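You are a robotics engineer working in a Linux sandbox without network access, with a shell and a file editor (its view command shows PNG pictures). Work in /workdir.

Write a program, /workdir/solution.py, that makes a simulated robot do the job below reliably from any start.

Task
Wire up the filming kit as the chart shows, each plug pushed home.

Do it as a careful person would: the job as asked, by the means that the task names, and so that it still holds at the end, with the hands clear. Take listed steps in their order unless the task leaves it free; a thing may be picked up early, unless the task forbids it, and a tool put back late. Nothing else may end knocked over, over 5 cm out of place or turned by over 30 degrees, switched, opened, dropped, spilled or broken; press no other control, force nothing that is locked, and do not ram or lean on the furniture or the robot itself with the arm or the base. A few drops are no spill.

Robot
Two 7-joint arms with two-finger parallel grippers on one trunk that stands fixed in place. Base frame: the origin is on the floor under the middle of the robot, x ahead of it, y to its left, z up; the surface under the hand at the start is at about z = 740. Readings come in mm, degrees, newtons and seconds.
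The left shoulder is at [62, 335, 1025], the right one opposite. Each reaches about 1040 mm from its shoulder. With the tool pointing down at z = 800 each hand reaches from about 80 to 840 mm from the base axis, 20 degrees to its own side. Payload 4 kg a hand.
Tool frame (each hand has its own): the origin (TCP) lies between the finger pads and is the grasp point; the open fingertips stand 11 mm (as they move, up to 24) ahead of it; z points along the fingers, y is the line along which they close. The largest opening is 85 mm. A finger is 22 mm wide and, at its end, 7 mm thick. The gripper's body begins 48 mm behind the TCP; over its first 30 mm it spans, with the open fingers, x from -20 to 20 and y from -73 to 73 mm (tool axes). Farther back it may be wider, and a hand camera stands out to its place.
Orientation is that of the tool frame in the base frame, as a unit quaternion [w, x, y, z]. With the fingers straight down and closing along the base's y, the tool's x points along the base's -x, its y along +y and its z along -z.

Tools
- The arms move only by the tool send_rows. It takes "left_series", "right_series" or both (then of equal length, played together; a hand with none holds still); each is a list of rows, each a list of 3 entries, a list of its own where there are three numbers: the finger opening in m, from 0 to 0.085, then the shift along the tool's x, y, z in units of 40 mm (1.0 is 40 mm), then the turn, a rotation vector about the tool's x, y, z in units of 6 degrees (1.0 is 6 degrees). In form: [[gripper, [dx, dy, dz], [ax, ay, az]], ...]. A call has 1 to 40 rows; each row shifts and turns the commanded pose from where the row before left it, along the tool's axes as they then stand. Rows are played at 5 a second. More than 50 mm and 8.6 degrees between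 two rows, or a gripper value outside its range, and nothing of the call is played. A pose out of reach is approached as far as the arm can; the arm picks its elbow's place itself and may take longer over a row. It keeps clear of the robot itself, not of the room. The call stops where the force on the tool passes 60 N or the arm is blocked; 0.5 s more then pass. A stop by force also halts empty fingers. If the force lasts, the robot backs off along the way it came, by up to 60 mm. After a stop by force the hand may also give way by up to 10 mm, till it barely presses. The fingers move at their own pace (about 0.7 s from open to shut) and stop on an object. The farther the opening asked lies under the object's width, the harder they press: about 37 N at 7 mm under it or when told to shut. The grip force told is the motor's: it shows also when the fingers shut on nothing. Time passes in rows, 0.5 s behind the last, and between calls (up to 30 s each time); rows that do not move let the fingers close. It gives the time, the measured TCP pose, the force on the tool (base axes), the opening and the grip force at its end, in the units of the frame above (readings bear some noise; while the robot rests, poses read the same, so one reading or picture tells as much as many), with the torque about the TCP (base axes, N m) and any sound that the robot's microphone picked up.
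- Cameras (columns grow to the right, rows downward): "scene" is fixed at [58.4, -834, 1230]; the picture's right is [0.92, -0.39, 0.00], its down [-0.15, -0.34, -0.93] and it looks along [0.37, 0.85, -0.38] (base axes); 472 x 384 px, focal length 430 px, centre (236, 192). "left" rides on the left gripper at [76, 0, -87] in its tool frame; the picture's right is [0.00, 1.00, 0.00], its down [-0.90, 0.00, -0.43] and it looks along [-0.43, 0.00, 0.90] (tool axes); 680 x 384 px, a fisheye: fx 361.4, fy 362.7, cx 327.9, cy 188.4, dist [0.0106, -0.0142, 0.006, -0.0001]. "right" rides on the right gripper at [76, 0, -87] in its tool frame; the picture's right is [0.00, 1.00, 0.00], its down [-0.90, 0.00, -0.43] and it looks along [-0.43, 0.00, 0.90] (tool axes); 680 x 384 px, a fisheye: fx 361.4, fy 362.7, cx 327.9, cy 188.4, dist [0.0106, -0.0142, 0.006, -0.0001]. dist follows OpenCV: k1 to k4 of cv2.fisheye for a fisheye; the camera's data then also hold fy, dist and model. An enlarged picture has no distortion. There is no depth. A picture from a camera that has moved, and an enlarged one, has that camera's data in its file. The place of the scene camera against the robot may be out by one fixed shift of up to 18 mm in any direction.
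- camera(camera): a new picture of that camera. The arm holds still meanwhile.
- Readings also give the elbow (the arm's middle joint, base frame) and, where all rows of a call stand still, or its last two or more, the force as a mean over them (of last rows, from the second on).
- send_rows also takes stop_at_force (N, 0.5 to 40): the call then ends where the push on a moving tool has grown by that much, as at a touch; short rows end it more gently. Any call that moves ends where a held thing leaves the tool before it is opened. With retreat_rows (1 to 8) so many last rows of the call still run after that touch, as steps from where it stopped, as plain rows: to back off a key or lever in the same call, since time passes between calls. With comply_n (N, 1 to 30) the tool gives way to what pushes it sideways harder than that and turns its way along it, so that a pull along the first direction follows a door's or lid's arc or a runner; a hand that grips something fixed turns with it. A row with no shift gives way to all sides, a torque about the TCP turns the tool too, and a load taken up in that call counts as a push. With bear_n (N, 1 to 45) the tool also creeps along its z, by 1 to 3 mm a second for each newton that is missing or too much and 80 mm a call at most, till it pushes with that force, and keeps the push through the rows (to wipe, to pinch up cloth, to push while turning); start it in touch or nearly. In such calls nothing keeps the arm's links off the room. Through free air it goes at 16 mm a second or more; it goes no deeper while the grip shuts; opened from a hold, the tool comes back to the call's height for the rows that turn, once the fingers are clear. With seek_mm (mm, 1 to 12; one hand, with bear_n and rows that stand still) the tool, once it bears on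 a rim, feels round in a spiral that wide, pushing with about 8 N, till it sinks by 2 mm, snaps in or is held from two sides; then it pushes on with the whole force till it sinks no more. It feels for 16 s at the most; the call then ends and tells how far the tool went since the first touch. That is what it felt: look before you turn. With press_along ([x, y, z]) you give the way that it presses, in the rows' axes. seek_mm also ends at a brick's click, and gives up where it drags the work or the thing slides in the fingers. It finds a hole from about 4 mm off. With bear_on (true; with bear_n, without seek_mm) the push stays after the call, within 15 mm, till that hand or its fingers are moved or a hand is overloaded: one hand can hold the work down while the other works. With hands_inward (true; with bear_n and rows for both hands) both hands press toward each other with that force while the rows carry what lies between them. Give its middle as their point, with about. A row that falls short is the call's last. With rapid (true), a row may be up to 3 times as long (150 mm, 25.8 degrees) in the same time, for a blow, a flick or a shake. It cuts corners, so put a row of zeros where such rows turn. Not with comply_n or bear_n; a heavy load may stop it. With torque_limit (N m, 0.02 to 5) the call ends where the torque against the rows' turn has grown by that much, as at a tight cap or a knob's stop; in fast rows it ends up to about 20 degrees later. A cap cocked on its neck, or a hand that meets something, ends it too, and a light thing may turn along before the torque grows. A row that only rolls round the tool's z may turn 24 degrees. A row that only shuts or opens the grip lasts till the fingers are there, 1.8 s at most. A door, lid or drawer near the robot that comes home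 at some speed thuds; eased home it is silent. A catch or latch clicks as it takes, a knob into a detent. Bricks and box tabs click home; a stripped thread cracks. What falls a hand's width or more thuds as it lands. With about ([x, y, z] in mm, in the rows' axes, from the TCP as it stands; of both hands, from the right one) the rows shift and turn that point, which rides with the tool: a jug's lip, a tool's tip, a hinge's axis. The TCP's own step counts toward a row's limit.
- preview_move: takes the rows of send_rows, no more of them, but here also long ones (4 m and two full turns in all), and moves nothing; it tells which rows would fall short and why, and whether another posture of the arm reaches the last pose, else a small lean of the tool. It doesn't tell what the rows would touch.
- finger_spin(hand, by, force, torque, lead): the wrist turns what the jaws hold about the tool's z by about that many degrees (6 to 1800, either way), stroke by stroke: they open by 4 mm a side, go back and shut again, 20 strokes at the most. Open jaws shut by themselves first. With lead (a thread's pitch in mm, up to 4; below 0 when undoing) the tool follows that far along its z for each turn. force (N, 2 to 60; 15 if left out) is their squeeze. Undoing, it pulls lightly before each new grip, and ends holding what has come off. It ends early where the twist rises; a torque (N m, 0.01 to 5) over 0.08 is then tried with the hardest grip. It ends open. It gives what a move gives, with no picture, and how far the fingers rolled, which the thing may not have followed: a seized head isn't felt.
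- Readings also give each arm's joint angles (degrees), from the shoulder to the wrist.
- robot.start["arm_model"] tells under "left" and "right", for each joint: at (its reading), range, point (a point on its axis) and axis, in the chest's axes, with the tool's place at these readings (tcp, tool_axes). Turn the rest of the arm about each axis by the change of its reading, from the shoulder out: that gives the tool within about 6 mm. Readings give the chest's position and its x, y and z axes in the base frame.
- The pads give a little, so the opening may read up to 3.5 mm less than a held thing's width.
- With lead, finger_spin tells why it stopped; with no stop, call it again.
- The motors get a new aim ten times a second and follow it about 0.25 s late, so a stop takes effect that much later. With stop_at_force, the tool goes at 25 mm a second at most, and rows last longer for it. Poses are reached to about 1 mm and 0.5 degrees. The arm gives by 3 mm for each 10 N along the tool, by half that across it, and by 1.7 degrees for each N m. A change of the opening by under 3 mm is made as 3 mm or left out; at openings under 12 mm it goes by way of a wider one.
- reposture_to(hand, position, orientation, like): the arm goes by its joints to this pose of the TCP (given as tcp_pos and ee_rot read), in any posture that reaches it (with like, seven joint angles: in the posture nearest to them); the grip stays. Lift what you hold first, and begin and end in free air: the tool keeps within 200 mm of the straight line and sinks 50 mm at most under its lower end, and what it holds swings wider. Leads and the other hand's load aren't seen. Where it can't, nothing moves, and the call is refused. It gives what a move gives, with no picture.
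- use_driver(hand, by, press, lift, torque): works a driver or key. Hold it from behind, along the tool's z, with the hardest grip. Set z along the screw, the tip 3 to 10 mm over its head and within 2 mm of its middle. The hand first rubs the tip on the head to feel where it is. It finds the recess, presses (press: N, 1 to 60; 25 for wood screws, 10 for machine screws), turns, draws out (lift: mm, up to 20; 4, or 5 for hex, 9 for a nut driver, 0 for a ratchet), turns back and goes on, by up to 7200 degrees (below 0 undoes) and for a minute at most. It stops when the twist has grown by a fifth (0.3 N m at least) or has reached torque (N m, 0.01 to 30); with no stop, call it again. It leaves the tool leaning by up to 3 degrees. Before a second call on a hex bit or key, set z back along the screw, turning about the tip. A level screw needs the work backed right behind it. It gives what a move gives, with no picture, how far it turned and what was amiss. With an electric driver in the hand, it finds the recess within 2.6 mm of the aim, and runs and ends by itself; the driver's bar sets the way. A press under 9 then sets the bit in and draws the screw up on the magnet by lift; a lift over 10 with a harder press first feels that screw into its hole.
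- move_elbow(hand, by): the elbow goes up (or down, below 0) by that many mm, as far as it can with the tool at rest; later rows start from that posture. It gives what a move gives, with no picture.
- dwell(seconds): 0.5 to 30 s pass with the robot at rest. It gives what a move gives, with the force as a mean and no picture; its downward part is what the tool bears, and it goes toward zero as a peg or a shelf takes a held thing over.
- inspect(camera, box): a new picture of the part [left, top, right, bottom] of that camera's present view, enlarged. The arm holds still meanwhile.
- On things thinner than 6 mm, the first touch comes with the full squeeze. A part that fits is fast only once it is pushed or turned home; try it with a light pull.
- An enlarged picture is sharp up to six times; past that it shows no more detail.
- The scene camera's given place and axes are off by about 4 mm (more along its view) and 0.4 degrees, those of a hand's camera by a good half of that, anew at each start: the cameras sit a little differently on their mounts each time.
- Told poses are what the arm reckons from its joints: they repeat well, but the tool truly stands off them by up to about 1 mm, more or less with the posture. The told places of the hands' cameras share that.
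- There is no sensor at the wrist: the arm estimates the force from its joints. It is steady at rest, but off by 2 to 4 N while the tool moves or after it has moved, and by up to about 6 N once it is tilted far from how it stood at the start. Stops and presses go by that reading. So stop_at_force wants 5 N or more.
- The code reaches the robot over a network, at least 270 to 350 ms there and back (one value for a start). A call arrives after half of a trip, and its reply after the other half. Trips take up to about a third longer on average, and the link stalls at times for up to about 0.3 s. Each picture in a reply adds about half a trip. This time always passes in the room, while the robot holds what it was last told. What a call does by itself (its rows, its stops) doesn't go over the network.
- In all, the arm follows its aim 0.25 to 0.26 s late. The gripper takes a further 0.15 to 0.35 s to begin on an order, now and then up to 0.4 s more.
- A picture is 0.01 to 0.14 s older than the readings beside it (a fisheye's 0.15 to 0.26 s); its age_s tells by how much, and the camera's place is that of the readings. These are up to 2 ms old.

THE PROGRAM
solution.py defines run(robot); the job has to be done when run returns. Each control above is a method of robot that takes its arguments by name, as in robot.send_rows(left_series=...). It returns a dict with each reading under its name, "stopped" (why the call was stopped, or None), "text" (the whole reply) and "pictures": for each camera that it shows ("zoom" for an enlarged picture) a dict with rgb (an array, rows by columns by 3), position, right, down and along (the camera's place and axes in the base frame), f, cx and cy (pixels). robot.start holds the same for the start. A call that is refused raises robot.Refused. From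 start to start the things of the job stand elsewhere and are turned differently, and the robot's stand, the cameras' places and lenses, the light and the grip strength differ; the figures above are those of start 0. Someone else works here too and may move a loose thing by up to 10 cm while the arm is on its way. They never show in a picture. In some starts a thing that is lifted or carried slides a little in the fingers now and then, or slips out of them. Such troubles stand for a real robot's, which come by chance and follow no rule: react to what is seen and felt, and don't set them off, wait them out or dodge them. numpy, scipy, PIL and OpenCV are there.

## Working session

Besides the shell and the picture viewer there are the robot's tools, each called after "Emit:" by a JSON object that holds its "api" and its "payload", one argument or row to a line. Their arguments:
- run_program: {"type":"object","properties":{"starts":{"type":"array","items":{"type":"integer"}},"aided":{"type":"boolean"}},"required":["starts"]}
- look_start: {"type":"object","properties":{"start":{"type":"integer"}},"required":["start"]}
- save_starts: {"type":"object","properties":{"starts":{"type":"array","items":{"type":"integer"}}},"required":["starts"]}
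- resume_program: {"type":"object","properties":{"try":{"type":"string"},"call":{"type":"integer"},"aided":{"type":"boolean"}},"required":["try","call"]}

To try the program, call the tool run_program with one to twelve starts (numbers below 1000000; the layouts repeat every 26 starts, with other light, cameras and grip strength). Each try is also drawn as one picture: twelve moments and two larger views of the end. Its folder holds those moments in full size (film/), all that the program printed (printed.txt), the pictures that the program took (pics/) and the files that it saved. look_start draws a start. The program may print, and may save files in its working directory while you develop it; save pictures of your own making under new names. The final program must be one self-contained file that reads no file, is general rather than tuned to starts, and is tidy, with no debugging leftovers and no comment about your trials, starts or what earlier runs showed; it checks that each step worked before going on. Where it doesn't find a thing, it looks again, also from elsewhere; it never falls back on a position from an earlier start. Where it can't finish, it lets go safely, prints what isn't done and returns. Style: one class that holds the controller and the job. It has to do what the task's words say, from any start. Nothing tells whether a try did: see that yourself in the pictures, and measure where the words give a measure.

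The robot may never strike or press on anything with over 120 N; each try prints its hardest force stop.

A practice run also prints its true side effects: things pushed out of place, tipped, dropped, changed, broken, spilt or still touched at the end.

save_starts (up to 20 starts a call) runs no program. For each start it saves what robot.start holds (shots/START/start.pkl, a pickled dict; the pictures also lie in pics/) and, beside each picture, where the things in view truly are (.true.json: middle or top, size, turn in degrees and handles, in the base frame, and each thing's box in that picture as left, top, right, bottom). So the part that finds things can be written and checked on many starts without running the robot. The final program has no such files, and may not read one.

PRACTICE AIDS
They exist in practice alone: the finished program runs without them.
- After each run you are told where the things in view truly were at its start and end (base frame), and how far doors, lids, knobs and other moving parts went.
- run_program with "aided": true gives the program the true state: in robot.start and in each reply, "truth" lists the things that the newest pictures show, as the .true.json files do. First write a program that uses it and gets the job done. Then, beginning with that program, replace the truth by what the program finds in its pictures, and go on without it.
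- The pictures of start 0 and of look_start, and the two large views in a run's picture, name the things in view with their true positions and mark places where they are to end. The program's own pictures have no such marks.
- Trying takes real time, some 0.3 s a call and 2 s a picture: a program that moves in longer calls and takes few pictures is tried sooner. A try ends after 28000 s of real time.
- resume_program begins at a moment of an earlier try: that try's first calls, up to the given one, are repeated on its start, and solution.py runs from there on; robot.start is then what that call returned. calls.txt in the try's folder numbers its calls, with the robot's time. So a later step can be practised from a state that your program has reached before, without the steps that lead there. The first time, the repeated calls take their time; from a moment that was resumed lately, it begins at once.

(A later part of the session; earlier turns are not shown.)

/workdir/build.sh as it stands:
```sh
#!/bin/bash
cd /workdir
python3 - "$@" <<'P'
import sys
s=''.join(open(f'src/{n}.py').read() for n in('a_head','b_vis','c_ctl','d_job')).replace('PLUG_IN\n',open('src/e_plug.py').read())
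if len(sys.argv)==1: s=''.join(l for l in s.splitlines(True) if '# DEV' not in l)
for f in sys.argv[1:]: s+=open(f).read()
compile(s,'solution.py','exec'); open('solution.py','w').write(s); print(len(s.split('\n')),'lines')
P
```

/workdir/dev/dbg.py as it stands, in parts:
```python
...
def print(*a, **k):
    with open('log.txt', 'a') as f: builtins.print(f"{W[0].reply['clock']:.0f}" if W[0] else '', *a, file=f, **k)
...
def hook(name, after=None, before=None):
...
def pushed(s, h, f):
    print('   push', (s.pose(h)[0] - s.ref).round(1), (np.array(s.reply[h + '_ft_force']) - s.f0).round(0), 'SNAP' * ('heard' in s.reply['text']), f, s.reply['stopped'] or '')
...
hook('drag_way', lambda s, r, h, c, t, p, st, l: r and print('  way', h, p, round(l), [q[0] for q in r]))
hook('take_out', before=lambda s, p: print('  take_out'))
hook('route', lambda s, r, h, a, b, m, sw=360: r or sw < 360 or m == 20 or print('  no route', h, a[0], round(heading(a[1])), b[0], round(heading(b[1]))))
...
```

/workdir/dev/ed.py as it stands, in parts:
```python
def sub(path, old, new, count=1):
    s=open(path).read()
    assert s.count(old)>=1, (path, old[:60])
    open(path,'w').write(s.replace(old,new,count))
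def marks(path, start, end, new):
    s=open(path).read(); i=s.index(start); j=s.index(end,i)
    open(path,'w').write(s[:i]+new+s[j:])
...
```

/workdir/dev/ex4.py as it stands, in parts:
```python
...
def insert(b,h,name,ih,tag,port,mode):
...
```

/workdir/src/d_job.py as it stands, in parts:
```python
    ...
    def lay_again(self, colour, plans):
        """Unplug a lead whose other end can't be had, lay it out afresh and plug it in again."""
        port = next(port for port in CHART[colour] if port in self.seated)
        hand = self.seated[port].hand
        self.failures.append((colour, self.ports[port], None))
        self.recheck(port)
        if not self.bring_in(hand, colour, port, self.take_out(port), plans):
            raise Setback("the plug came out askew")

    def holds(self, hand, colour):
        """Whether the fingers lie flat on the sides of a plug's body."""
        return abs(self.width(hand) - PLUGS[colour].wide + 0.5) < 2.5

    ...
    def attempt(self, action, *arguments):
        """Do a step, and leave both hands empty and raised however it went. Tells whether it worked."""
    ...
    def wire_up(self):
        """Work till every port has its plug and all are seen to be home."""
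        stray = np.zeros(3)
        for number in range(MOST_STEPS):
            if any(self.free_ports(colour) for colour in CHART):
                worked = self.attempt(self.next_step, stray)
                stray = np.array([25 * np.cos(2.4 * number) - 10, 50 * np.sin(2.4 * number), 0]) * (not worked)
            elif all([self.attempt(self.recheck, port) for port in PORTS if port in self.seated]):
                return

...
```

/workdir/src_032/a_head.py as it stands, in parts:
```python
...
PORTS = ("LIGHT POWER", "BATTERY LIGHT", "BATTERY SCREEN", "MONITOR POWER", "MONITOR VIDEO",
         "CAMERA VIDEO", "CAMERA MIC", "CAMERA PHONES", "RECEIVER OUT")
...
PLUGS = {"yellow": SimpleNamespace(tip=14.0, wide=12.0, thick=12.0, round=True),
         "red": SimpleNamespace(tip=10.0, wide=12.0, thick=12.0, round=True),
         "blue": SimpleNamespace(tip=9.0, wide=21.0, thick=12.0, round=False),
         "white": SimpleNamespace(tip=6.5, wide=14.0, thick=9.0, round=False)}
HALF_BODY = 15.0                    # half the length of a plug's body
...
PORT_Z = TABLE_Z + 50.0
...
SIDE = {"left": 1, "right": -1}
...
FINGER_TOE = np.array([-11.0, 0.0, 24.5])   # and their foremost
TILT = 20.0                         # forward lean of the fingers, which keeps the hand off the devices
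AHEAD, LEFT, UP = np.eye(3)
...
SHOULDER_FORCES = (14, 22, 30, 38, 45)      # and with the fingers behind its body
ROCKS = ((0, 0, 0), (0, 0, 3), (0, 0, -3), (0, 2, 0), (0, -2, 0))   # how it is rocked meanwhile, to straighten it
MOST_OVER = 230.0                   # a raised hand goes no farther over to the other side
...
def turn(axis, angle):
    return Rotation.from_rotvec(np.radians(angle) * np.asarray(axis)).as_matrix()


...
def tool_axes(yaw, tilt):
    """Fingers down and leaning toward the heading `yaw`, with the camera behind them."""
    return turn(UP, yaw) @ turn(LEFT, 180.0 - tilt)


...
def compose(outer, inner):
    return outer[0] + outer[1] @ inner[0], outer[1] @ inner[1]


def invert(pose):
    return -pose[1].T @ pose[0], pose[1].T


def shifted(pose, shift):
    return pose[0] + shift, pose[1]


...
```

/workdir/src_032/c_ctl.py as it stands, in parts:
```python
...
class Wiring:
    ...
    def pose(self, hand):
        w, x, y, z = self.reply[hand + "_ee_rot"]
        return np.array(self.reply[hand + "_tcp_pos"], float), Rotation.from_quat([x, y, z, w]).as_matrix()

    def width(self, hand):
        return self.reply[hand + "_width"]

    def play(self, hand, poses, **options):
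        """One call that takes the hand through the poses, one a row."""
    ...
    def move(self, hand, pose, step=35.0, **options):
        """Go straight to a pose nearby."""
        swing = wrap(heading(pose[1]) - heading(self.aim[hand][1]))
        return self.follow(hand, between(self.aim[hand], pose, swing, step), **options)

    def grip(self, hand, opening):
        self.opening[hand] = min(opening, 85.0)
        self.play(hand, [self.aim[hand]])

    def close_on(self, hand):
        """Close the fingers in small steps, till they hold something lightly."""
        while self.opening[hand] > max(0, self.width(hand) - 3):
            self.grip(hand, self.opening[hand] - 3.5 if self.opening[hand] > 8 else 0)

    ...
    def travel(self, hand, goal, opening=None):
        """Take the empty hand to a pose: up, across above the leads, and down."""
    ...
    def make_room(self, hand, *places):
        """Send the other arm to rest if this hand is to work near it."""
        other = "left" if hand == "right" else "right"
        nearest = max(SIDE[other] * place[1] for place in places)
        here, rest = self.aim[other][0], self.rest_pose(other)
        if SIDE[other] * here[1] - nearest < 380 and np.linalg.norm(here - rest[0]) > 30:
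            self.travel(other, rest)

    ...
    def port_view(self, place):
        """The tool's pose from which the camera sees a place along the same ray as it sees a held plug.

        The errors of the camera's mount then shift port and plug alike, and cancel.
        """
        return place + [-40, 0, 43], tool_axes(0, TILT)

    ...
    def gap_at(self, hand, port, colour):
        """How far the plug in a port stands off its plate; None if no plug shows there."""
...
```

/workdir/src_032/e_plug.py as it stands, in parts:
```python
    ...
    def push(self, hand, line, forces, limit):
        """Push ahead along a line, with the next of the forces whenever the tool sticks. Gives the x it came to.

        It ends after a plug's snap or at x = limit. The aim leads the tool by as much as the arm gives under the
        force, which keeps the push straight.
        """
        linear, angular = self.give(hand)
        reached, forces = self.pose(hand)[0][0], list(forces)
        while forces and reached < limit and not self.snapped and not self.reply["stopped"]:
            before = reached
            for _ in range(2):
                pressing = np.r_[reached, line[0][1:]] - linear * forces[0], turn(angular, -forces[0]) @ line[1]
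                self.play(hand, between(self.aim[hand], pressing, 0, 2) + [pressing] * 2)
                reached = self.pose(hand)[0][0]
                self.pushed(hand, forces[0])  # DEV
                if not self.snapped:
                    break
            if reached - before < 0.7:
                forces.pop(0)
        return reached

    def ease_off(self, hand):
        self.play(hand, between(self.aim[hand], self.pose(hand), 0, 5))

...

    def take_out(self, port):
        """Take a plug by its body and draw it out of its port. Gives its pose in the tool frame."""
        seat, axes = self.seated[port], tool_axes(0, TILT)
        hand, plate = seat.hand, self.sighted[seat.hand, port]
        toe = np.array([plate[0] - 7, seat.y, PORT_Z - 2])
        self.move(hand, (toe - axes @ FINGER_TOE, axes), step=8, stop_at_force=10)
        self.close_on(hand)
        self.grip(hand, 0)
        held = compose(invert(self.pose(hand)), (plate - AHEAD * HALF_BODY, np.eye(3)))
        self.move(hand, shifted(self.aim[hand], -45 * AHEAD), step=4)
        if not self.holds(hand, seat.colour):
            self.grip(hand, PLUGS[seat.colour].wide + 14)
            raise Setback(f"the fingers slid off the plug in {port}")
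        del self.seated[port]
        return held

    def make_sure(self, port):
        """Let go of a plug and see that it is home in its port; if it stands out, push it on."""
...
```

View /workdir/v/a.png

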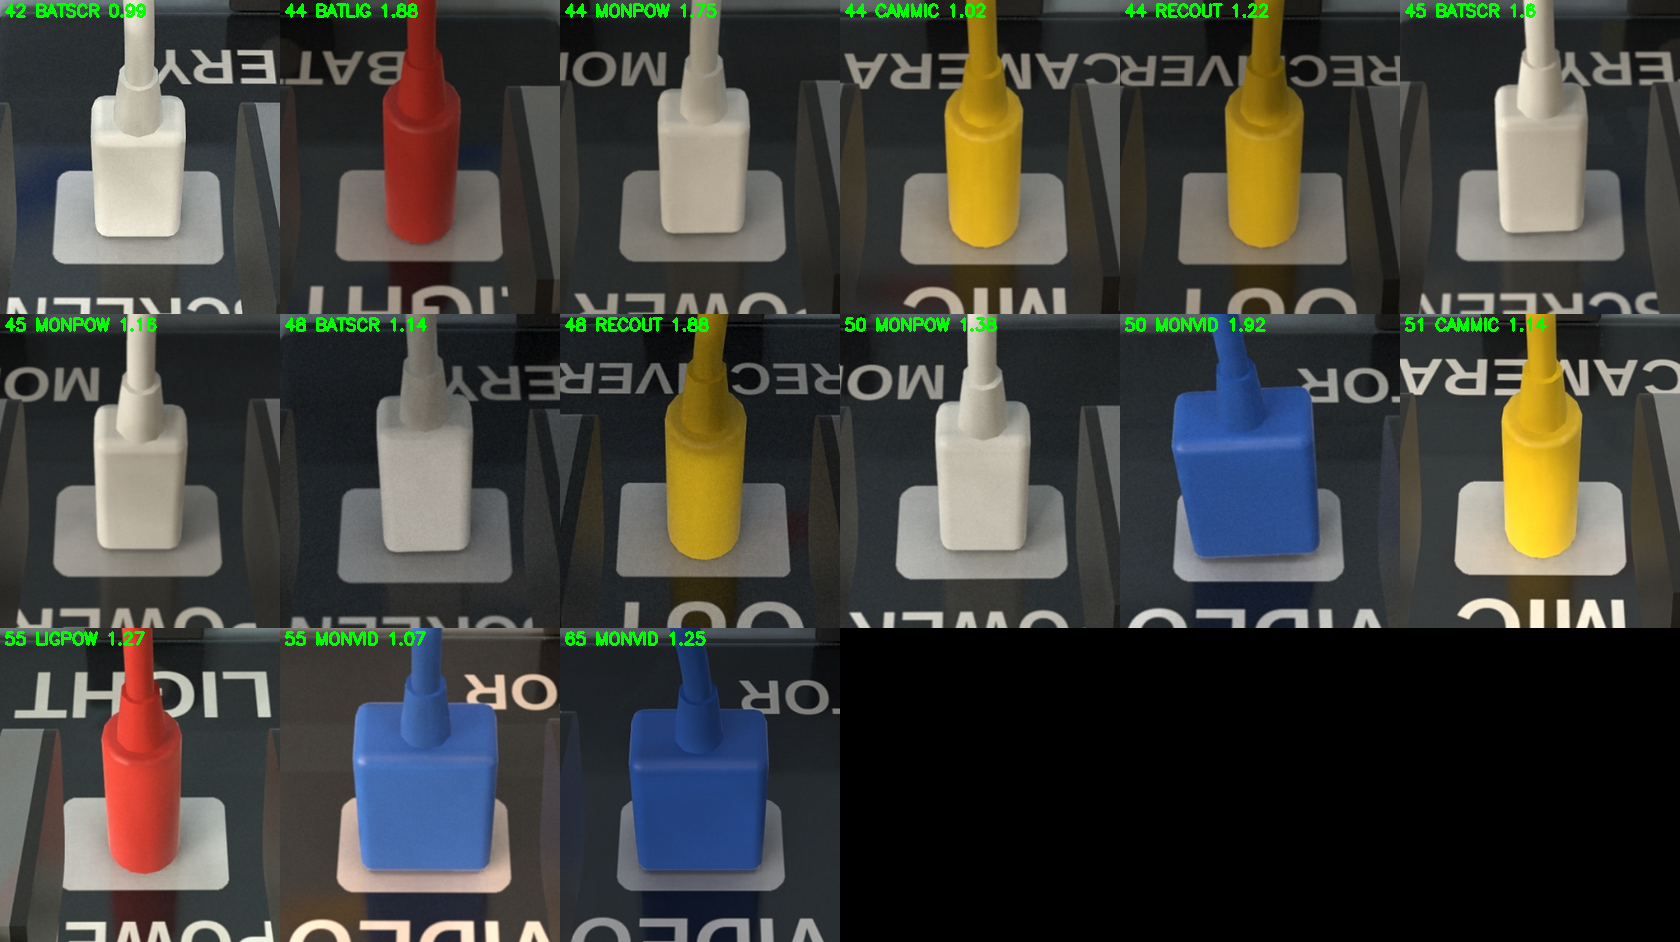

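```bash
cd /workdir && cat dev/res.sh; cat dev/opt.py; grep -n "BATTERY SCREEN" -B32 runs/032_start45/log.txt | sed -n 1,90p | cut -c1-170; ls runs/032_start45/state*; wc -l runs/032_start45/calls.txt runs/032_start50/calls.txt
```

```text
#!/bin/bash
# res.sh rundir:call:steps ...
cd /workdir
{ echo "STATE=["; for a in "$@"; do IFS=: read d c n <<< "$a"; echo "('$(base64 -w0 runs/$d/state_$c.pkl)', $n),"; done; echo "]"; } > dev/opt.py
./build.sh dev/dbg.py dev/opt.py
MOST_STEPS=26
109-599    push [-7.8  0.9 -0.1] [-4. -2. -2.]  3 
110-600    push [-7.3  0.7 -0.2] [-5. -2. -1.]  3 
111-602    push [-6.5  0.1 -0.2] [-7. -1. -1.]  6 
112-603    push [-5.9 -0.1 -0.4] [-8. -1. -1.]  6 
113-605    push [-5.  -0.  -0.2] [-11.  -0.  -2.]  9 
114-606    push [-5.  -0.  -0.2] [-12.   0.  -2.]  9 
115-608    push [-4.1  0.2  0. ] [-13.  -0.  -2.]  12 
116-609    push [-4.1  0.2  0. ] [-14.  -0.  -2.]  12 
117-611    push [-0.1  0.2 -0.1] [-11.  -2.  -4.] SNAP 15 
118-613    push [ 0.1  0.1 -0.1] [-17.  -1.  -2.]  15 
119-617   gap MONITOR VIDEO 1.39 z41 
120-626 STEP z43 c240 (273, 'take_plug', 'blue', array([448., 267., 746.]), 'left') edge 305.5
121-626   take left head 68 score 1.00 CAMERA VIDEO
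122-636   port z44 [ 598.1 -141.6  790. ] [-5.7 -0.6  0. ]
123-645   close z46 [445.9 269.8 747.3] [64.3  4.9  0. ] sh 0.58 
124-664   down w 20.9 yaw 64 tilt 20 open 35 cost 4 sq True [0.1 0.5 0. ]  [  -8.   52.  -52.  119. -105.  -62. -157.] 39
125-664   inhand z47 w 20.9 [ 3.3 -0.2 20.4] d [-6.6 -0.  -0.6] [ 0.3 -1.5  0.3] sh 0.90 [443.3 263.4 755.1] 
126-696   inhand z48 w 20.9 [ 1.8 -0.9 21.1] d [ 1.6 -0.7 -0. ] [-0.3 -0.2 -0.3] sh 0.94 [ 550.1 -142.8  789.6] 
127-704    lined [-11.4   0.1   0.7] [ 0.   0.3 -0.7]
128-705    push [-9.7  1.3 -0.3] [-2. -0. -1.]  3 
129-706    push [-9.6  1.1 -0.2] [-4.  1. -0.]  3 
130-708    push [-9.3  0.8 -0.2] [-7. -0. -1.]  6 
131-710    push [-7.7  0.1 -0. ] [-8. -0. -1.]  9 
132-711    push [-7.7  0.1  0.1] [-9. -0. -1.]  9 
133-713    push [-7.3  0.  -0. ] [-13.   0.  -1.]  12 
134-714    push [-6.1  0.2 -0.3] [-15.  -1.  -1.]  15 
135-716    push [-6.   0.1 -0.2] [-17.  -0.  -2.]  15 
136-717    push [-3.1 -0.1  0.1] [-17.  -3.  -3.]  18 
137-719    push [-1.2  0.1 -0.2] [-19.  -3.  -3.] SNAP 18 
138-720    push [-1.1  0.  -0.1] [-22.  -1.  -2.]  18 
139-725   gap CAMERA VIDEO 0.95 z49 
140-734 STEP z51 c285 (398, 'take_plug', 'white', array([389. ,  17. , 744.5]), 'left') edge 305.5
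141:734   take left head -105 score 0.98 BATTERY SCREEN
142-743   port z52 [599.7 153.1 790. ] [-4.2 -2.9  0. ]
143-750   close z54 [385.2  14.3 744.5] [-108.8    0.     0. ] sh 0.78 
144-770   down w 14.0 yaw -109 tilt 20 open 28 cost 4 sq True [-0.3 -0.5  0.3]  [ -13.   82.  -88.  111. -101.  -66.   13.] 84
145-770   inhand z55 w 14.0 [ 2.4  1.3 24. ] d [-4.6  1.2  0. ] [-0.2  1.6  0.1] sh 0.62 [388.2  17.7 752.2] 
146-770   lay left [ 433.9 -204. ] [424. 156.] 60
147-833   inhand z56 w 14.0 [ 1.8 -0.9 24.2] d [ 0.7 -2.2  0. ] [-0.4 -1.7  0.1] sh 0.79 [552.8 150.8 789.6] 
148-840    lined [-9.6  0.1 -0.3] [0.  0.3 0.3]
149-841    push [-7.8  0.1  0.8] [ 1.  0. -2.]  3 
150-843    push [-6.4  0.6  0.3] [ 1.  0. -3.]  3 
151-844    push [-5.2  0.3  0.4] [-1.  0. -2.]  3 
152-846    push [-4.6  0.1  0.5] [-4.  0. -2.]  3 
153-847    push [-4.3  0.2  0.7] [-5. -1. -2.]  6 
154-849    push [-3.4  0.2  0.5] [-8. -1. -1.]  9 
155-850    push [-3.2  0.2  0.4] [-9. -2. -1.]  9 
156-852    push [-1.1  0.3  0.5] [-8. -2. -3.]  12 
157-854    push [0.8 0.2 0.4] [-8. -2. -3.] SNAP 12 
158-855    push [0.8 0.2 0.4] [-12.  -1.  -2.]  12 
159:859   gap BATTERY SCREEN 0.33 z57 
160-868 STEP z59 c329 (400, 'take_plug', 'white', array([ 433. , -143. ,  744.5]), 'left') edge 305.5
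161-868   take left head -82 score 0.99 MONITOR POWER
162-876   port z60 [599.4  38.4 790. ] [-4.5 -1.8  0. ]
163-883   close z62 [ 434.4 -150.2  744.5] [-81.4   0.    0. ] sh 0.64 
164-901   down w 16.4 yaw -81 tilt 20 open 28 cost 4 sq True [ 0.   0.4 -0.2]  [ 10.  76. -76.  92. -98. -57. -20.] 71
165-901   set_down w 16.4 [ 432.6 -138.8  775. ] -81 -> [ 406.3 -161.3  767.4] -93
166-922 STEP z64 c355 (468, 'take_plug', 'white', array([ 408. , -164. ,  744.5]), 'left') edge 305.5
167-922   take left head -90 score 0.99 MONITOR POWER
168-927   port z64 [599.4  38.4 790. ] [-4.5 -1.8  0. ]
169-934   close z66 [ 408.6 -169.2  744.5] [-90.8   0.    0. ] sh 0.76 
170-953   down w 14.0 yaw -91 tilt 20 open 28 cost 4 sq True [-0.2 -0.1  0.2]  [  13.   76.  -76.   90. -102.  -56.   -9.] 71
171-953   inhand z67 w 14.0 [ 0.6  1.3 24.6] d [-3.1  1.1  0. ] [0.4 2.8 0.2] sh 0.59 [ 409.6 -165.9  752.7] 
172-970   inhand z68 w 14.0 [ 1.  -0.8 24.4] d [-0.5 -2.1 -0. ] [-0.9 -0.5  0.1] sh 0.94 [551.9  36.2 789.9] 
173-977    lined [-9.4 -0.4 -0.3] [0.  0.3 0.1]
174-979    push [-7.2  1.  -0.1] [ 0.  1. -3.]  3 
175-980    push [-5.8  0.8 -0.1] [-1.  0. -4.]  3 
176-982    push [-5.3  0.7  0. ] [-3.  1. -3.]  3 
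177-983    push [-3.9  0.2  0.1] [-6.  0. -3.]  6 
178-985    push [-3.5  0.1  0.2] [-7.  0. -2.]  6 
179-986    push [-2.4 -0.3  0. ] [-9. -1. -3.]  9 
180-988    push [-1.4 -0.2  0. ] [-9. -1. -3.]  9 
181-989    push [-0.2 -0.3  0. ] [-9. -1. -3.] SNAP 9 
182-990    push [ 0.5 -0.3 -0.1] [-10.  -1.  -3.]  9 
183-995   gap MONITOR POWER 1.52 z69 
184-1003   gap LIGHT POWER -0.71 z70 
185-1010   gap BATTERY LIGHT 0.83 z71 
186:1017   gap BATTERY SCREEN 1.6 z72 
runs/032_start45/state_149.pkl
runs/032_start45/state_196.pkl
runs/032_start45/state_240.pkl
runs/032_start45/state_285.pkl
runs/032_start45/state_329.pkl
runs/032_start45/state_355.pkl
runs/032_start45/state_50.pkl
runs/032_start45/state_6.pkl
runs/032_start45/state_96.pkl
  438 runs/032_start45/calls.txt
  456 runs/032_start50/calls.txt
  894 total
```

```bash
cd /workdir && cat > dev/t1.py <<'P'

def FIRST(s):
    s.reply = s.robot.start
    s.aim = {h: s.pose(h) for h in SIDE}; s.opening = {h: min(85.0, s.width(h)) for h in SIDE}
    ports = ("BATTERY SCREEN", "MONITOR VIDEO") if "BATTERY SCREEN" in s.seated else ("MONITOR VIDEO", "CAMERA VIDEO")
    def tr(c, p):
        s.truth = s.robot.camera(camera=s.seated[p].hand).get('truth', [])
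        return [(t['centre'], t['yaw'], t['tilt']) for t in s.truth if t['name'] == c + ' plug']
    for port in ports:
        seat, axes = s.seated[port], tool_axes(0, TILT); hand, plate = seat.hand, s.sighted[seat.hand, port]
        s.make_room(hand, s.ports[port]); s.travel(hand, s.port_view(plate - AHEAD * HALF_BODY), 40)
        s.gap_at(hand, port, seat.colour); print(tr(seat.colour, port))
        toe = np.array([plate[0] - 7, seat.y, PORT_Z - 2])
        s.move(hand, (toe - axes @ FINGER_TOE, axes), step=8, stop_at_force=10)
        s.close_on(hand); s.grip(hand, 0)
        p0 = s.pose(hand)[0]; f0 = np.array(s.reply[hand + '_ft_force'])
        print('gripped', s.width(hand), s.reply.get('heard'), tr(seat.colour, port))
        for d in STEPS:
            s.play(hand, [shifted(s.aim[hand], AHEAD * d)] * 3)
            print('  ', d, s.pose(hand)[0] - p0, np.array(s.reply[hand + '_ft_force']) - f0, s.reply.get('heard'), tr(seat.colour, port))
        s.ease_off(hand); s.grip(hand, PLUGS[seat.colour].wide + 14)
        s.move(hand, s.port_view(plate - AHEAD * HALF_BODY), step=12); s.gap_at(hand, port, seat.colour)
    raise KeyboardInterrupt
STEPS = [1] * 8 + [-1] * 24
_run = run
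def run(robot):
    try: _run(robot)
    except KeyboardInterrupt: pass
P
{ echo "STATE=["; for a in 032_start50:285:0 032_start45:355:0; do IFS=: read d c n <<< "$a"; echo "('$(base64 -w0 runs/$d/state_$c.pkl)', $n),"; done; echo "]"; } > dev/opt.py; ./build.sh dev/dbg.py dev/opt.py dev/t1.py; tail -3 runs/032_start45/calls.txt; nproc
```

```text
1542 lines
436 1062.2 s send_rows
437 1064.5 s send_rows
438 1068.1 s send_rows
2
```

Emit:
{"api": "resume_program", "payload": {
  "try": "032_start50",
  "call": 285,
  "aided": true
}}

```text
start 50: the program ran to its end; ended at 889 s after 163 calls; force stops 0; side effects: none; picture: runs/033_start50/film.png
truly, at the start (base frame, mm): red lead middle [320.0, -211.0, 745.0]; red plug middle [289.0, -76.0, 746.0], turned 1.0 degrees; red plug middle [348.0, -76.0, 746.0], turned -2.0 degrees; white lead middle [305.0, 164.0, 743.0]; white plug middle [355.0, 37.0, 744.0], turned -146.0 degrees; white plug middle [405.0, 71.0, 744.0], turned -146.0 degrees; blue lead middle [472.0, 350.0, 743.0]; blue plug middle [435.0, 217.0, 746.0], turned 177.0 degrees; blue plug middle [495.0, 213.0, 746.0], turned 177.0 degrees; yellow lead middle [384.0, -227.0, 743.0]; yellow plug middle [409.0, -89.0, 746.0], turned -22.0 degrees; yellow plug middle [465.0, -112.0, 746.0], turned -22.0 degrees
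truly, at the end (base frame, mm): red lead middle [416.0, 330.0, 766.0]; white lead middle [304.0, 164.0, 743.0]; white plug middle [355.0, 37.0, 744.0], turned -146.0 degrees; white plug middle [405.0, 71.0, 744.0], turned -146.0 degrees; blue lead middle [404.0, -43.0, 744.0]; blue plug middle [521.0, 19.0, 746.0], turned -52.0 degrees; blue plug middle [525.0, -89.0, 746.0], turned -116.0 degrees; yellow lead middle [411.0, -215.0, 775.0]; yellow plug middle [537.0, -300.0, 790.0], turned -90.0 degrees; yellow plug middle [537.0, -140.0, 790.0], turned 91.0 degrees; wiring chart middle [823.0, 23.0, 873.0], turned -87.0 degrees
```

```bash
cd /workdir; cat runs/033_start50/log.txt | cut -c1-200
```

```text
724 resumed 724.3
727   gap MONITOR VIDEO 1.48 z51 T[533.5  19.  789. ] 3 92
727 [([533.0, 19.0, 789.0], -87.0, 92), ([534.0, -90.0, 790.0], -90.0, 90)]
742 gripped 20.7 None [([533.0, 20.0, 789.0], -90.0, 92), ([534.0, -90.0, 790.0], -90.0, 90)]
744    1 [0. 0. 0.] [-2.4  0.2  0.6] None [([533.0, 20.0, 789.0], -90.0, 92), ([534.0, -90.0, 790.0], -90.0, 90)]
746    1 [0. 0. 0.] [-2.5  0.3  0.6] None [([533.0, 20.0, 789.0], -90.0, 92), ([534.0, -90.0, 790.0], -90.0, 90)]
748    1 [0.1 0.  0.1] [-4.8  0.5  1. ] None [([533.0, 20.0, 789.0], -90.0, 91), ([534.0, -90.0, 790.0], -90.0, 90)]
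749    1 [0.1 0.  0.1] [-6.5  1.5  1.6] None [([533.0, 20.0, 789.0], -90.0, 91), ([534.0, -90.0, 790.0], -90.0, 90)]
751    1 [ 0.6 -0.2  0.2] [-8.2  1.7  2. ] None [([534.0, 20.0, 790.0], -90.0, 91), ([534.0, -90.0, 790.0], -90.0, 90)]
753    1 [ 1.  -0.2  0.2] [-9.1  1.6  3.7] None [([534.0, 20.0, 790.0], -90.0, 91), ([534.0, -90.0, 790.0], -90.0, 90)]
755    1 [ 1.  -0.3  0.3] [-11.3   3.1   4.6] None [([534.0, 20.0, 790.0], -90.0, 91), ([534.0, -90.0, 790.0], -90.0, 90)]
757    1 [ 1.  -0.3  0.3] [-11.8   2.    4.3] None [([534.0, 20.0, 790.0], -90.0, 91), ([534.0, -90.0, 790.0], -90.0, 90)]
758    -1 [ 1.  -0.3  0.3] [-11.2   3.1   4.5] None [([534.0, 20.0, 790.0], -90.0, 91), ([534.0, -90.0, 790.0], -90.0, 90)]
760    -1 [ 1.  -0.3  0.3] [-9.6  2.   3.9] None [([534.0, 20.0, 790.0], -90.0, 91), ([534.0, -90.0, 790.0], -90.0, 90)]
762    -1 [ 1.  -0.3  0.2] [-7.4  1.7  3.5] None [([534.0, 20.0, 790.0], -90.0, 91), ([534.0, -90.0, 790.0], -90.0, 90)]
764    -1 [ 0.9 -0.3  0.1] [-5.7  0.6  2.9] None [([534.0, 20.0, 789.0], -90.0, 91), ([534.0, -90.0, 790.0], -90.0, 90)]
766    -1 [ 0.9 -0.3  0.1] [-3.7  0.3  2.4] None [([534.0, 20.0, 789.0], -90.0, 92), ([534.0, -90.0, 790.0], -90.0, 90)]
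768    -1 [ 0.9 -0.3  0.1] [-3.8  0.4  2.2] None [([534.0, 20.0, 789.0], -90.0, 92), ([534.0, -90.0, 790.0], -90.0, 90)]
770    -1 [ 0.8 -0.3  0. ] [-1.2  0.3  1.8] None [([534.0, 20.0, 789.0], -90.0, 92), ([534.0, -90.0, 790.0], -90.0, 90)]
771    -1 [ 0.8 -0.2  0. ] [ 1.2 -1.2  1.8] None [([534.0, 20.0, 789.0], -90.0, 92), ([534.0, -90.0, 790.0], -90.0, 90)]
773    -1 [ 0.7 -0.2 -0.1] [ 3.6 -1.4  1.8] None [([534.0, 20.0, 789.0], -90.0, 92), ([534.0, -90.0, 790.0], -90.0, 90)]
775    -1 [ 0.7 -0.2 -0.1] [ 3.5 -1.4  1.7] None [([534.0, 20.0, 789.0], -90.0, 92), ([534.0, -90.0, 790.0], -90.0, 90)]
777    -1 [ 0.7 -0.1 -0.1] [ 5.3 -2.4  1.7] None [([534.0, 20.0, 789.0], -90.0, 92), ([534.0, -90.0, 790.0], -90.0, 90)]
779    -1 [ 0.   0.2 -0.3] [ 6.7 -1.7  2.2] None [([534.0, 20.0, 789.0], -90.0, 92), ([534.0, -90.0, 790.0], -90.0, 90)]
780    -1 [-0.1  0.3 -0.3] [ 7.5 -2.3  2.1] None [([534.0, 20.0, 789.0], -90.0, 92), ([534.0, -90.0, 790.0], -90.0, 90)]
782    -1 [-1.5  0.1 -0.2] [ 9.2 -3.3  1.2] None [([532.0, 20.0, 789.0], -90.0, 92), ([534.0, -90.0, 790.0], -90.0, 90)]
784    -1 [-2.6  0.3 -0.3] [ 9.1 -4.7  1.4] None [([531.0, 20.0, 789.0], -90.0, 92), ([534.0, -90.0, 790.0], -90.0, 90)]
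786    -1 [-2.6  0.3 -0.3] [ 9.1 -4.7  1.4] None [([531.0, 20.0, 789.0], -90.0, 92), ([534.0, -90.0, 790.0], -90.0, 90)]
788    -1 [-8.6  0.2 -0.4] [2.5 2.  2.4] pop [([525.0, 20.0, 789.0], -90.0, 92), ([534.0, -90.0, 790.0], -90.0, 90)]
790    -1 [-9.2  0.6 -0.2] [1.7 0.2 1.6] None [([524.0, 21.0, 789.0], -90.0, 92), ([534.0, -90.0, 790.0], -90.0, 90)]
792    -1 [-11.1   0.3  -0.5] [ 1.8 -0.7  1.5] None [([523.0, 20.0, 789.0], -90.0, 92), ([534.0, -90.0, 790.0], -90.0, 90)]
793    -1 [-11.    0.2  -0.5] [ 1.7 -0.8  1.5] None [([523.0, 20.0, 789.0], -90.0, 92), ([534.0, -90.0, 790.0], -90.0, 90)]
795    -1 [-12.2  -0.1  -0.3] [ 0.7 -0.7  1.9] None [([521.0, 20.0, 789.0], -90.0, 92), ([534.0, -90.0, 790.0], -90.0, 90)]
797    -1 [-13.1   0.6  -0.3] [0.1 0.7 1. ] None [([520.0, 20.0, 789.0], -90.0, 92), ([534.0, -90.0, 790.0], -90.0, 90)]
799    -1 [-14.4   0.2  -0.5] [ 1.3 -1.1  1.2] None [([519.0, 20.0, 789.0], -90.0, 92), ([534.0, -90.0, 790.0], -90.0, 90)]
801    -1 [-15.4   0.7  -0.5] [1.5 0.4 0.5] None [([518.0, 21.0, 789.0], -90.0, 92), ([534.0, -90.0, 790.0], -90.0, 90)]
805   gap MONITOR VIDEO None z52 T[521.4  19.3 746. ] 38 90
808   gap CAMERA VIDEO 0.64 z53 T[534.5 -90.  790. ] 0 90
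808 [([521.0, 19.0, 746.0], -52.0, 90), ([534.0, -90.0, 790.0], -90.0, 90)]
823 gripped 20.7 None [([521.0, 19.0, 746.0], -52.0, 90), ([534.0, -90.0, 790.0], -90.0, 90)]
825    1 [0.1 0.1 0. ] [-2.6  0.4  0.5] None [([521.0, 19.0, 746.0], -52.0, 90), ([534.0, -90.0, 790.0], -90.0, 90)]
827    1 [0.1 0.  0.1] [-4.3  1.7  1. ] None [([521.0, 19.0, 746.0], -52.0, 90), ([534.0, -90.0, 790.0], -90.0, 90)]
829    1 [0.1 0.  0.1] [-6.4  2.   1.5] None [([521.0, 19.0, 746.0], -52.0, 90), ([534.0, -90.0, 790.0], -90.0, 90)]
831    1 [0.1 0.  0.1] [-6.4  1.9  1.5] None [([521.0, 19.0, 746.0], -52.0, 90), ([534.0, -90.0, 790.0], -90.0, 90)]
832    1 [0.1 0.  0.1] [-8.6  2.3  1.9] None [([521.0, 19.0, 746.0], -52.0, 90), ([534.0, -90.0, 790.0], -90.0, 90)]
834    1 [0.2 0.  0.1] [-10.4   3.7   2.4] None [([521.0, 19.0, 746.0], -52.0, 90), ([534.0, -90.0, 790.0], -90.0, 90)]
836    1 [ 0.2 -0.1  0.2] [-12.4   4.    2.9] None [([521.0, 19.0, 746.0], -52.0, 90), ([534.0, -90.0, 790.0], -90.0, 90)]
838    1 [ 0.2 -0.1  0.2] [-14.3   5.6   3.4] None [([521.0, 19.0, 746.0], -52.0, 90), ([534.0, -90.0, 790.0], -90.0, 90)]
840    -1 [ 0.2 -0.1  0.2] [-12.4   4.1   2.9] None [([521.0, 19.0, 746.0], -52.0, 90), ([534.0, -90.0, 790.0], -90.0, 90)]
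842    -1 [ 0.2 -0.1  0.1] [-10.3   3.8   2.4] None [([521.0, 19.0, 746.0], -52.0, 90), ([534.0, -90.0, 790.0], -90.0, 90)]
844    -1 [ 0.2 -0.1  0.1] [-8.5  2.3  2. ] None [([521.0, 19.0, 746.0], -52.0, 90), ([534.0, -90.0, 790.0], -90.0, 90)]
845    -1 [ 0.2 -0.1  0.1] [-6.3  1.9  1.4] None [([521.0, 19.0, 746.0], -52.0, 90), ([534.0, -90.0, 790.0], -90.0, 90)]
847    -1 [ 0.2 -0.1  0.1] [-6.3  1.8  1.4] None [([521.0, 19.0, 746.0], -52.0, 90), ([534.0, -90.0, 790.0], -90.0, 90)]
849    -1 [ 0.2 -0.1  0. ] [-4.3  1.6  1. ] None [([521.0, 19.0, 746.0], -52.0, 90), ([534.0, -90.0, 790.0], -90.0, 90)]
851    -1 [0.1 0.  0. ] [-2.7  0.1  0.3] None [([521.0, 19.0, 746.0], -52.0, 90), ([534.0, -90.0, 790.0], -90.0, 90)]
853    -1 [0.1 0.  0. ] [-0.3 -0.3  0. ] None [([521.0, 19.0, 746.0], -52.0, 90), ([534.0, -90.0, 790.0], -90.0, 90)]
854    -1 [ 0.   0.  -0.1] [ 1.9 -1.8 -0.1] None [([521.0, 19.0, 746.0], -52.0, 90), ([534.0, -90.0, 790.0], -90.0, 90)]
856    -1 [ 0.   0.  -0.1] [ 1.9 -1.8  0. ] None [([521.0, 19.0, 746.0], -52.0, 90), ([534.0, -90.0, 790.0], -90.0, 90)]
858    -1 [ 0.   0.  -0.1] [ 3.9 -2.1 -0.1] None [([521.0, 19.0, 746.0], -52.0, 90), ([534.0, -90.0, 790.0], -90.0, 90)]
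860    -1 [-0.1  0.1 -0.2] [ 5.7 -3.4  0. ] None [([521.0, 19.0, 746.0], -52.0, 90), ([534.0, -90.0, 790.0], -90.0, 91)]
862    -1 [-0.1  0.  -0.2] [ 7.7 -3.8 -0.1] None [([521.0, 19.0, 746.0], -52.0, 90), ([534.0, -90.0, 790.0], -90.0, 91)]
864    -1 [-0.2  0.  -0.3] [ 9.8 -4.   0. ] None [([521.0, 19.0, 746.0], -52.0, 90), ([534.0, -90.0, 790.0], -90.0, 91)]
866    -1 [-0.2  0.  -0.3] [ 9.6 -4.  -0.1] None [([521.0, 19.0, 746.0], -52.0, 90), ([534.0, -90.0, 790.0], -90.0, 91)]
867    -1 [-0.2  0.1 -0.3] [11.4 -5.3 -0.1] None [([521.0, 19.0, 746.0], -52.0, 90), ([534.0, -90.0, 790.0], -90.0, 91)]
869    -1 [-0.3  0.1 -0.4] [13.6 -5.6 -0.1] None [([521.0, 19.0, 746.0], -52.0, 90), ([534.0, -90.0, 790.0], -90.0, 91)]
871    -1 [-0.4  0.2 -0.4] [15.2 -6.9 -0.2] None [([521.0, 19.0, 746.0], -52.0, 90), ([534.0, -90.0, 790.0], -90.0, 91)]
873    -1 [-0.4  0.1 -0.4] [15.5 -6.  -0.1] None [([521.0, 19.0, 746.0], -52.0, 90), ([534.0, -90.0, 790.0], -90.0, 91)]
875    -1 [-0.5  0.2 -0.4] [17.  -7.1 -0.2] None [([521.0, 19.0, 746.0], -52.0, 90), ([534.0, -90.0, 790.0], -90.0, 91)]
876    -1 [-3.1  0.  -0.2] [14.8 -3.8 -0.1] None [([521.0, 19.0, 746.0], -52.0, 90), ([531.0, -90.0, 790.0], -90.0, 91)]
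878    -1 [-12.8   0.7  -0.3] [ 3.   0.7 -2. ] pop [([521.0, 19.0, 746.0], -52.0, 90), ([522.0, -89.0, 790.0], -90.0, 90)]
880    -1 [-14.2   0.2   0. ] [ 2.   1.5 -0.6] None [([521.0, 19.0, 746.0], -52.0, 90), ([520.0, -90.0, 790.0], -90.0, 90)]
882    -1 [-14.2   0.2   0. ] [ 2.1  1.6 -0.6] None [([521.0, 19.0, 746.0], -52.0, 90), ([520.0, -90.0, 790.0], -90.0, 90)]
886   gap CAMERA VIDEO None z54 T[525.4 -89.2 746. ] -26 90
```

```bash
cd /workdir && cat dev/ed.py && python3 - <<'P'
import sys; sys.path.insert(0,'dev')
from ed import *
sub(A,'''ROCKS = (''','''SEATING_FORCE = 8.0                 # how much harder it is pushed once it has snapped in
LAST_FORCES = (10, 20)              # the pushes that every plug gets at the end
ROCKS = (''')
P
grep -n "FORCE" src/a_head.py
```

```text
def sub(path, old, new, count=1):
    s=open(path).read()
    assert s.count(old)>=1, (path, old[:60])
    open(path,'w').write(s.replace(old,new,count))
def marks(path, start, end, new):
    s=open(path).read(); i=s.index(start); j=s.index(end,i)
    open(path,'w').write(s[:i]+new+s[j:])
A,B,C,D,Ee,G='src/a_head.py','src/b_vis.py','src/c_ctl.py','src/d_job.py','src/e_plug.py','dev/dbg.py'
56:GRIP_FORCES = (21, 24, 27)          # the hardest pushes on a plug held by its body
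57:SHOULDER_FORCES = (14, 22, 30, 38, 45)      # and with the fingers behind its body
58:SEATING_FORCE = 8.0                 # how much harder it is pushed once it has snapped in
59:LAST_FORCES = (10, 20)              # the pushes that every plug gets at the end
62:SNAG_FORCE = 14.0
```

```bash
cd /workdir && python3 - <<'P'
import sys; sys.path.insert(0,'dev')
from ed import *
sub(A,'SEATING_FORCE = 8.0 ','SEATING_FORCE = 6.0 ')
sub(Ee,'''        It ends after a plug's snap or at x = limit. The aim leads the tool by as much as the arm gives under the
        force, which keeps the push straight.''','''        It ends at x = limit, or with a firmer push after a plug's snap. The aim leads the tool by as much as the arm
        gives under the force, which keeps the push straight.''')
sub(Ee,'''            for _ in range(2):
                pressing = np.r_[reached, line[0][1:]] - linear * forces[0], turn(angular, -forces[0]) @ line[1]
''','''            for force in (forces[0], forces[0] + SEATING_FORCE):
                pressing = np.r_[reached, line[0][1:]] - linear * force, turn(angular, -force) @ line[1]
''')
sub(Ee,'self.pushed(hand, forces[0])','self.pushed(hand, force)')
marks(Ee,'    def take_out(self, port):','        self.move(hand, shifted(self.aim[hand], -45','''    def visit(self, port):
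        """Bring the open hand over a plug that it has put into a port."""
        seat = self.seated[port]
        self.make_room(seat.hand, self.ports[port])
        self.travel(seat.hand, self.port_view(self.sighted[seat.hand, port] - AHEAD * HALF_BODY),
                    PLUGS[seat.colour].wide + 14)

    def take_seated(self, port):
        """Take a plug that is in its port by its body."""
        seat, axes = self.seated[port], tool_axes(0, TILT)
        toe = np.array([self.sighted[seat.hand, port][0] - 7, seat.y, PORT_Z - 2])
        self.move(seat.hand, (toe - axes @ FINGER_TOE, axes), step=8, stop_at_force=10)
        self.close_on(seat.hand)
        self.grip(seat.hand, 0)

    def press_home(self, port):
        """Push a plug home once more, since its cable may have drawn it out a little."""
        seat = self.seated[port]
        self.visit(port)
        self.take_seated(port)
        if self.holds(seat.hand, seat.colour):
            line, self.snapped = self.pose(seat.hand), False
            self.push(seat.hand, line, LAST_FORCES, line[0][0] + 5)
            self.ease_off(seat.hand)
        self.make_sure(port)

    def take_out(self, port):
        """Draw a plug out of its port. Gives its pose in the tool frame."""
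        seat = self.seated[port]
        hand, plate = seat.hand, self.sighted[seat.hand, port]
        self.take_seated(port)
        held = compose(invert(self.pose(hand)), (plate - AHEAD * HALF_BODY, np.eye(3)))
''')
sub(D,'''        hand = self.seated[port].hand
        self.make_room(hand, self.ports[port])
        self.travel(hand, self.port_view(self.sighted[hand, port] - AHEAD * HALF_BODY), 40)
        self.make_sure(port)
''','''        self.visit(port)
        self.make_sure(port)
''')
sub(D,'self.attempt(self.recheck, port) for port in PORTS','self.attempt(self.press_home, port) for port in PORTS')
sub(G,"hook('take_out',","hook('take_seated', lambda s, r, p: (setattr(s, 'f0', np.array(s.reply[s.seated[p].hand + '_ft_force'])), setattr(s, 'ref', s.pose(s.seated[p].hand)[0]), print('  seated grip', p, s.width(s.seated[p].hand), s.f0, s.reply['stopped'] or '')))\nhook('play', lambda s, r, h, poses, **k: (s.reply.get('heard') or 'snap') != 'snap' and print('  HEARD', s.reply['heard'], h, s.pose(h)[0]))\nhook('take_out',")
P
grep -n "def take_out" -A16 src/e_plug.py; grep -n "STEP" runs/032_start45/log.txt | tail -2; grep -n inspect runs/032_start45/calls.txt | tail -12
```

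```text
128:    def take_out(self, port):
129-        """Draw a plug out of its port. Gives its pose in the tool frame."""
130-        seat = self.seated[port]
131-        hand, plate = seat.hand, self.sighted[seat.hand, port]
132-        self.take_seated(port)
133-        held = compose(invert(self.pose(hand)), (plate - AHEAD * HALF_BODY, np.eye(3)))
134-        self.move(hand, shifted(self.aim[hand], -45 * AHEAD), step=4)
135-        if not self.holds(hand, seat.colour):
136-            self.grip(hand, PLUGS[seat.colour].wide + 14)
137-            raise Setback(f"the fingers slid off the plug in {port}")
138-        del self.seated[port]
139-        return held
140-
141-    def make_sure(self, port):
142-        """Let go of a plug and see that it is home in its port; if it stands out, push it on."""
143-        seat = self.seated[port]
144-        for last_look in (False, True):
160:868 STEP z59 c329 (400, 'take_plug', 'white', array([ 433. , -143. ,  744.5]), 'left') edge 305.5
166:922 STEP z64 c355 (468, 'take_plug', 'white', array([ 408. , -164. ,  744.5]), 'left') edge 305.5
364:364 934.2 s inspect
375:375 952.9 s inspect
377:377 970.6 s inspect
394:394 995.0 s inspect
399:399 1003.3 s inspect
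404:404 1010.6 s inspect
409:409 1017.3 s inspect
414:414 1024.5 s inspect
419:419 1031.5 s inspect
424:424 1038.6 s inspect
430:430 1053.0 s inspect
435:435 1060.5 s inspect
```

```bash
cd /workdir && dev/res.sh 032_start50:285:6
```

```text
1538 lines
```

Emit:
{"api": "resume_program", "payload": {
  "try": "032_start50",
  "call": 285,
  "aided": true
}}

```text
start 50: the program ran to its end; ended at 1166 s after 214 calls; force stops 0; side effects: none; picture: runs/034_start50/film.png
truly, at the start (base frame, mm): red lead middle [320.0, -211.0, 745.0]; red plug middle [289.0, -76.0, 746.0], turned 1.0 degrees; red plug middle [348.0, -76.0, 746.0], turned -2.0 degrees; white lead middle [305.0, 164.0, 743.0]; white plug middle [355.0, 37.0, 744.0], turned -146.0 degrees; white plug middle [405.0, 71.0, 744.0], turned -146.0 degrees; blue lead middle [472.0, 350.0, 743.0]; blue plug middle [435.0, 217.0, 746.0], turned 177.0 degrees; blue plug middle [495.0, 213.0, 746.0], turned 177.0 degrees; yellow lead middle [384.0, -227.0, 743.0]; yellow plug middle [409.0, -89.0, 746.0], turned -22.0 degrees; yellow plug middle [465.0, -112.0, 746.0], turned -22.0 degrees
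truly, at the end (base frame, mm): red lead middle [416.0, 330.0, 765.0]; red plug middle [535.0, 265.0, 790.0], turned -90.0 degrees; red plug middle [535.0, 395.0, 791.0], turned -90.0 degrees; white lead middle [405.0, 144.0, 775.0]; white plug middle [533.0, 205.0, 790.0], turned -90.0 degrees; white plug middle [533.0, 90.0, 790.0], turned 90.0 degrees; blue lead middle [413.0, -36.0, 765.0]; blue plug middle [534.0, 20.0, 790.0], turned -90.0 degrees; blue plug middle [534.0, -90.0, 790.0], turned -90.0 degrees; yellow lead middle [411.0, -215.0, 775.0]; yellow plug middle [537.0, -300.0, 790.0], turned -90.0 degrees; yellow plug middle [537.0, -140.0, 790.0], turned 90.0 degrees
1166 All eight plugs are home.
```

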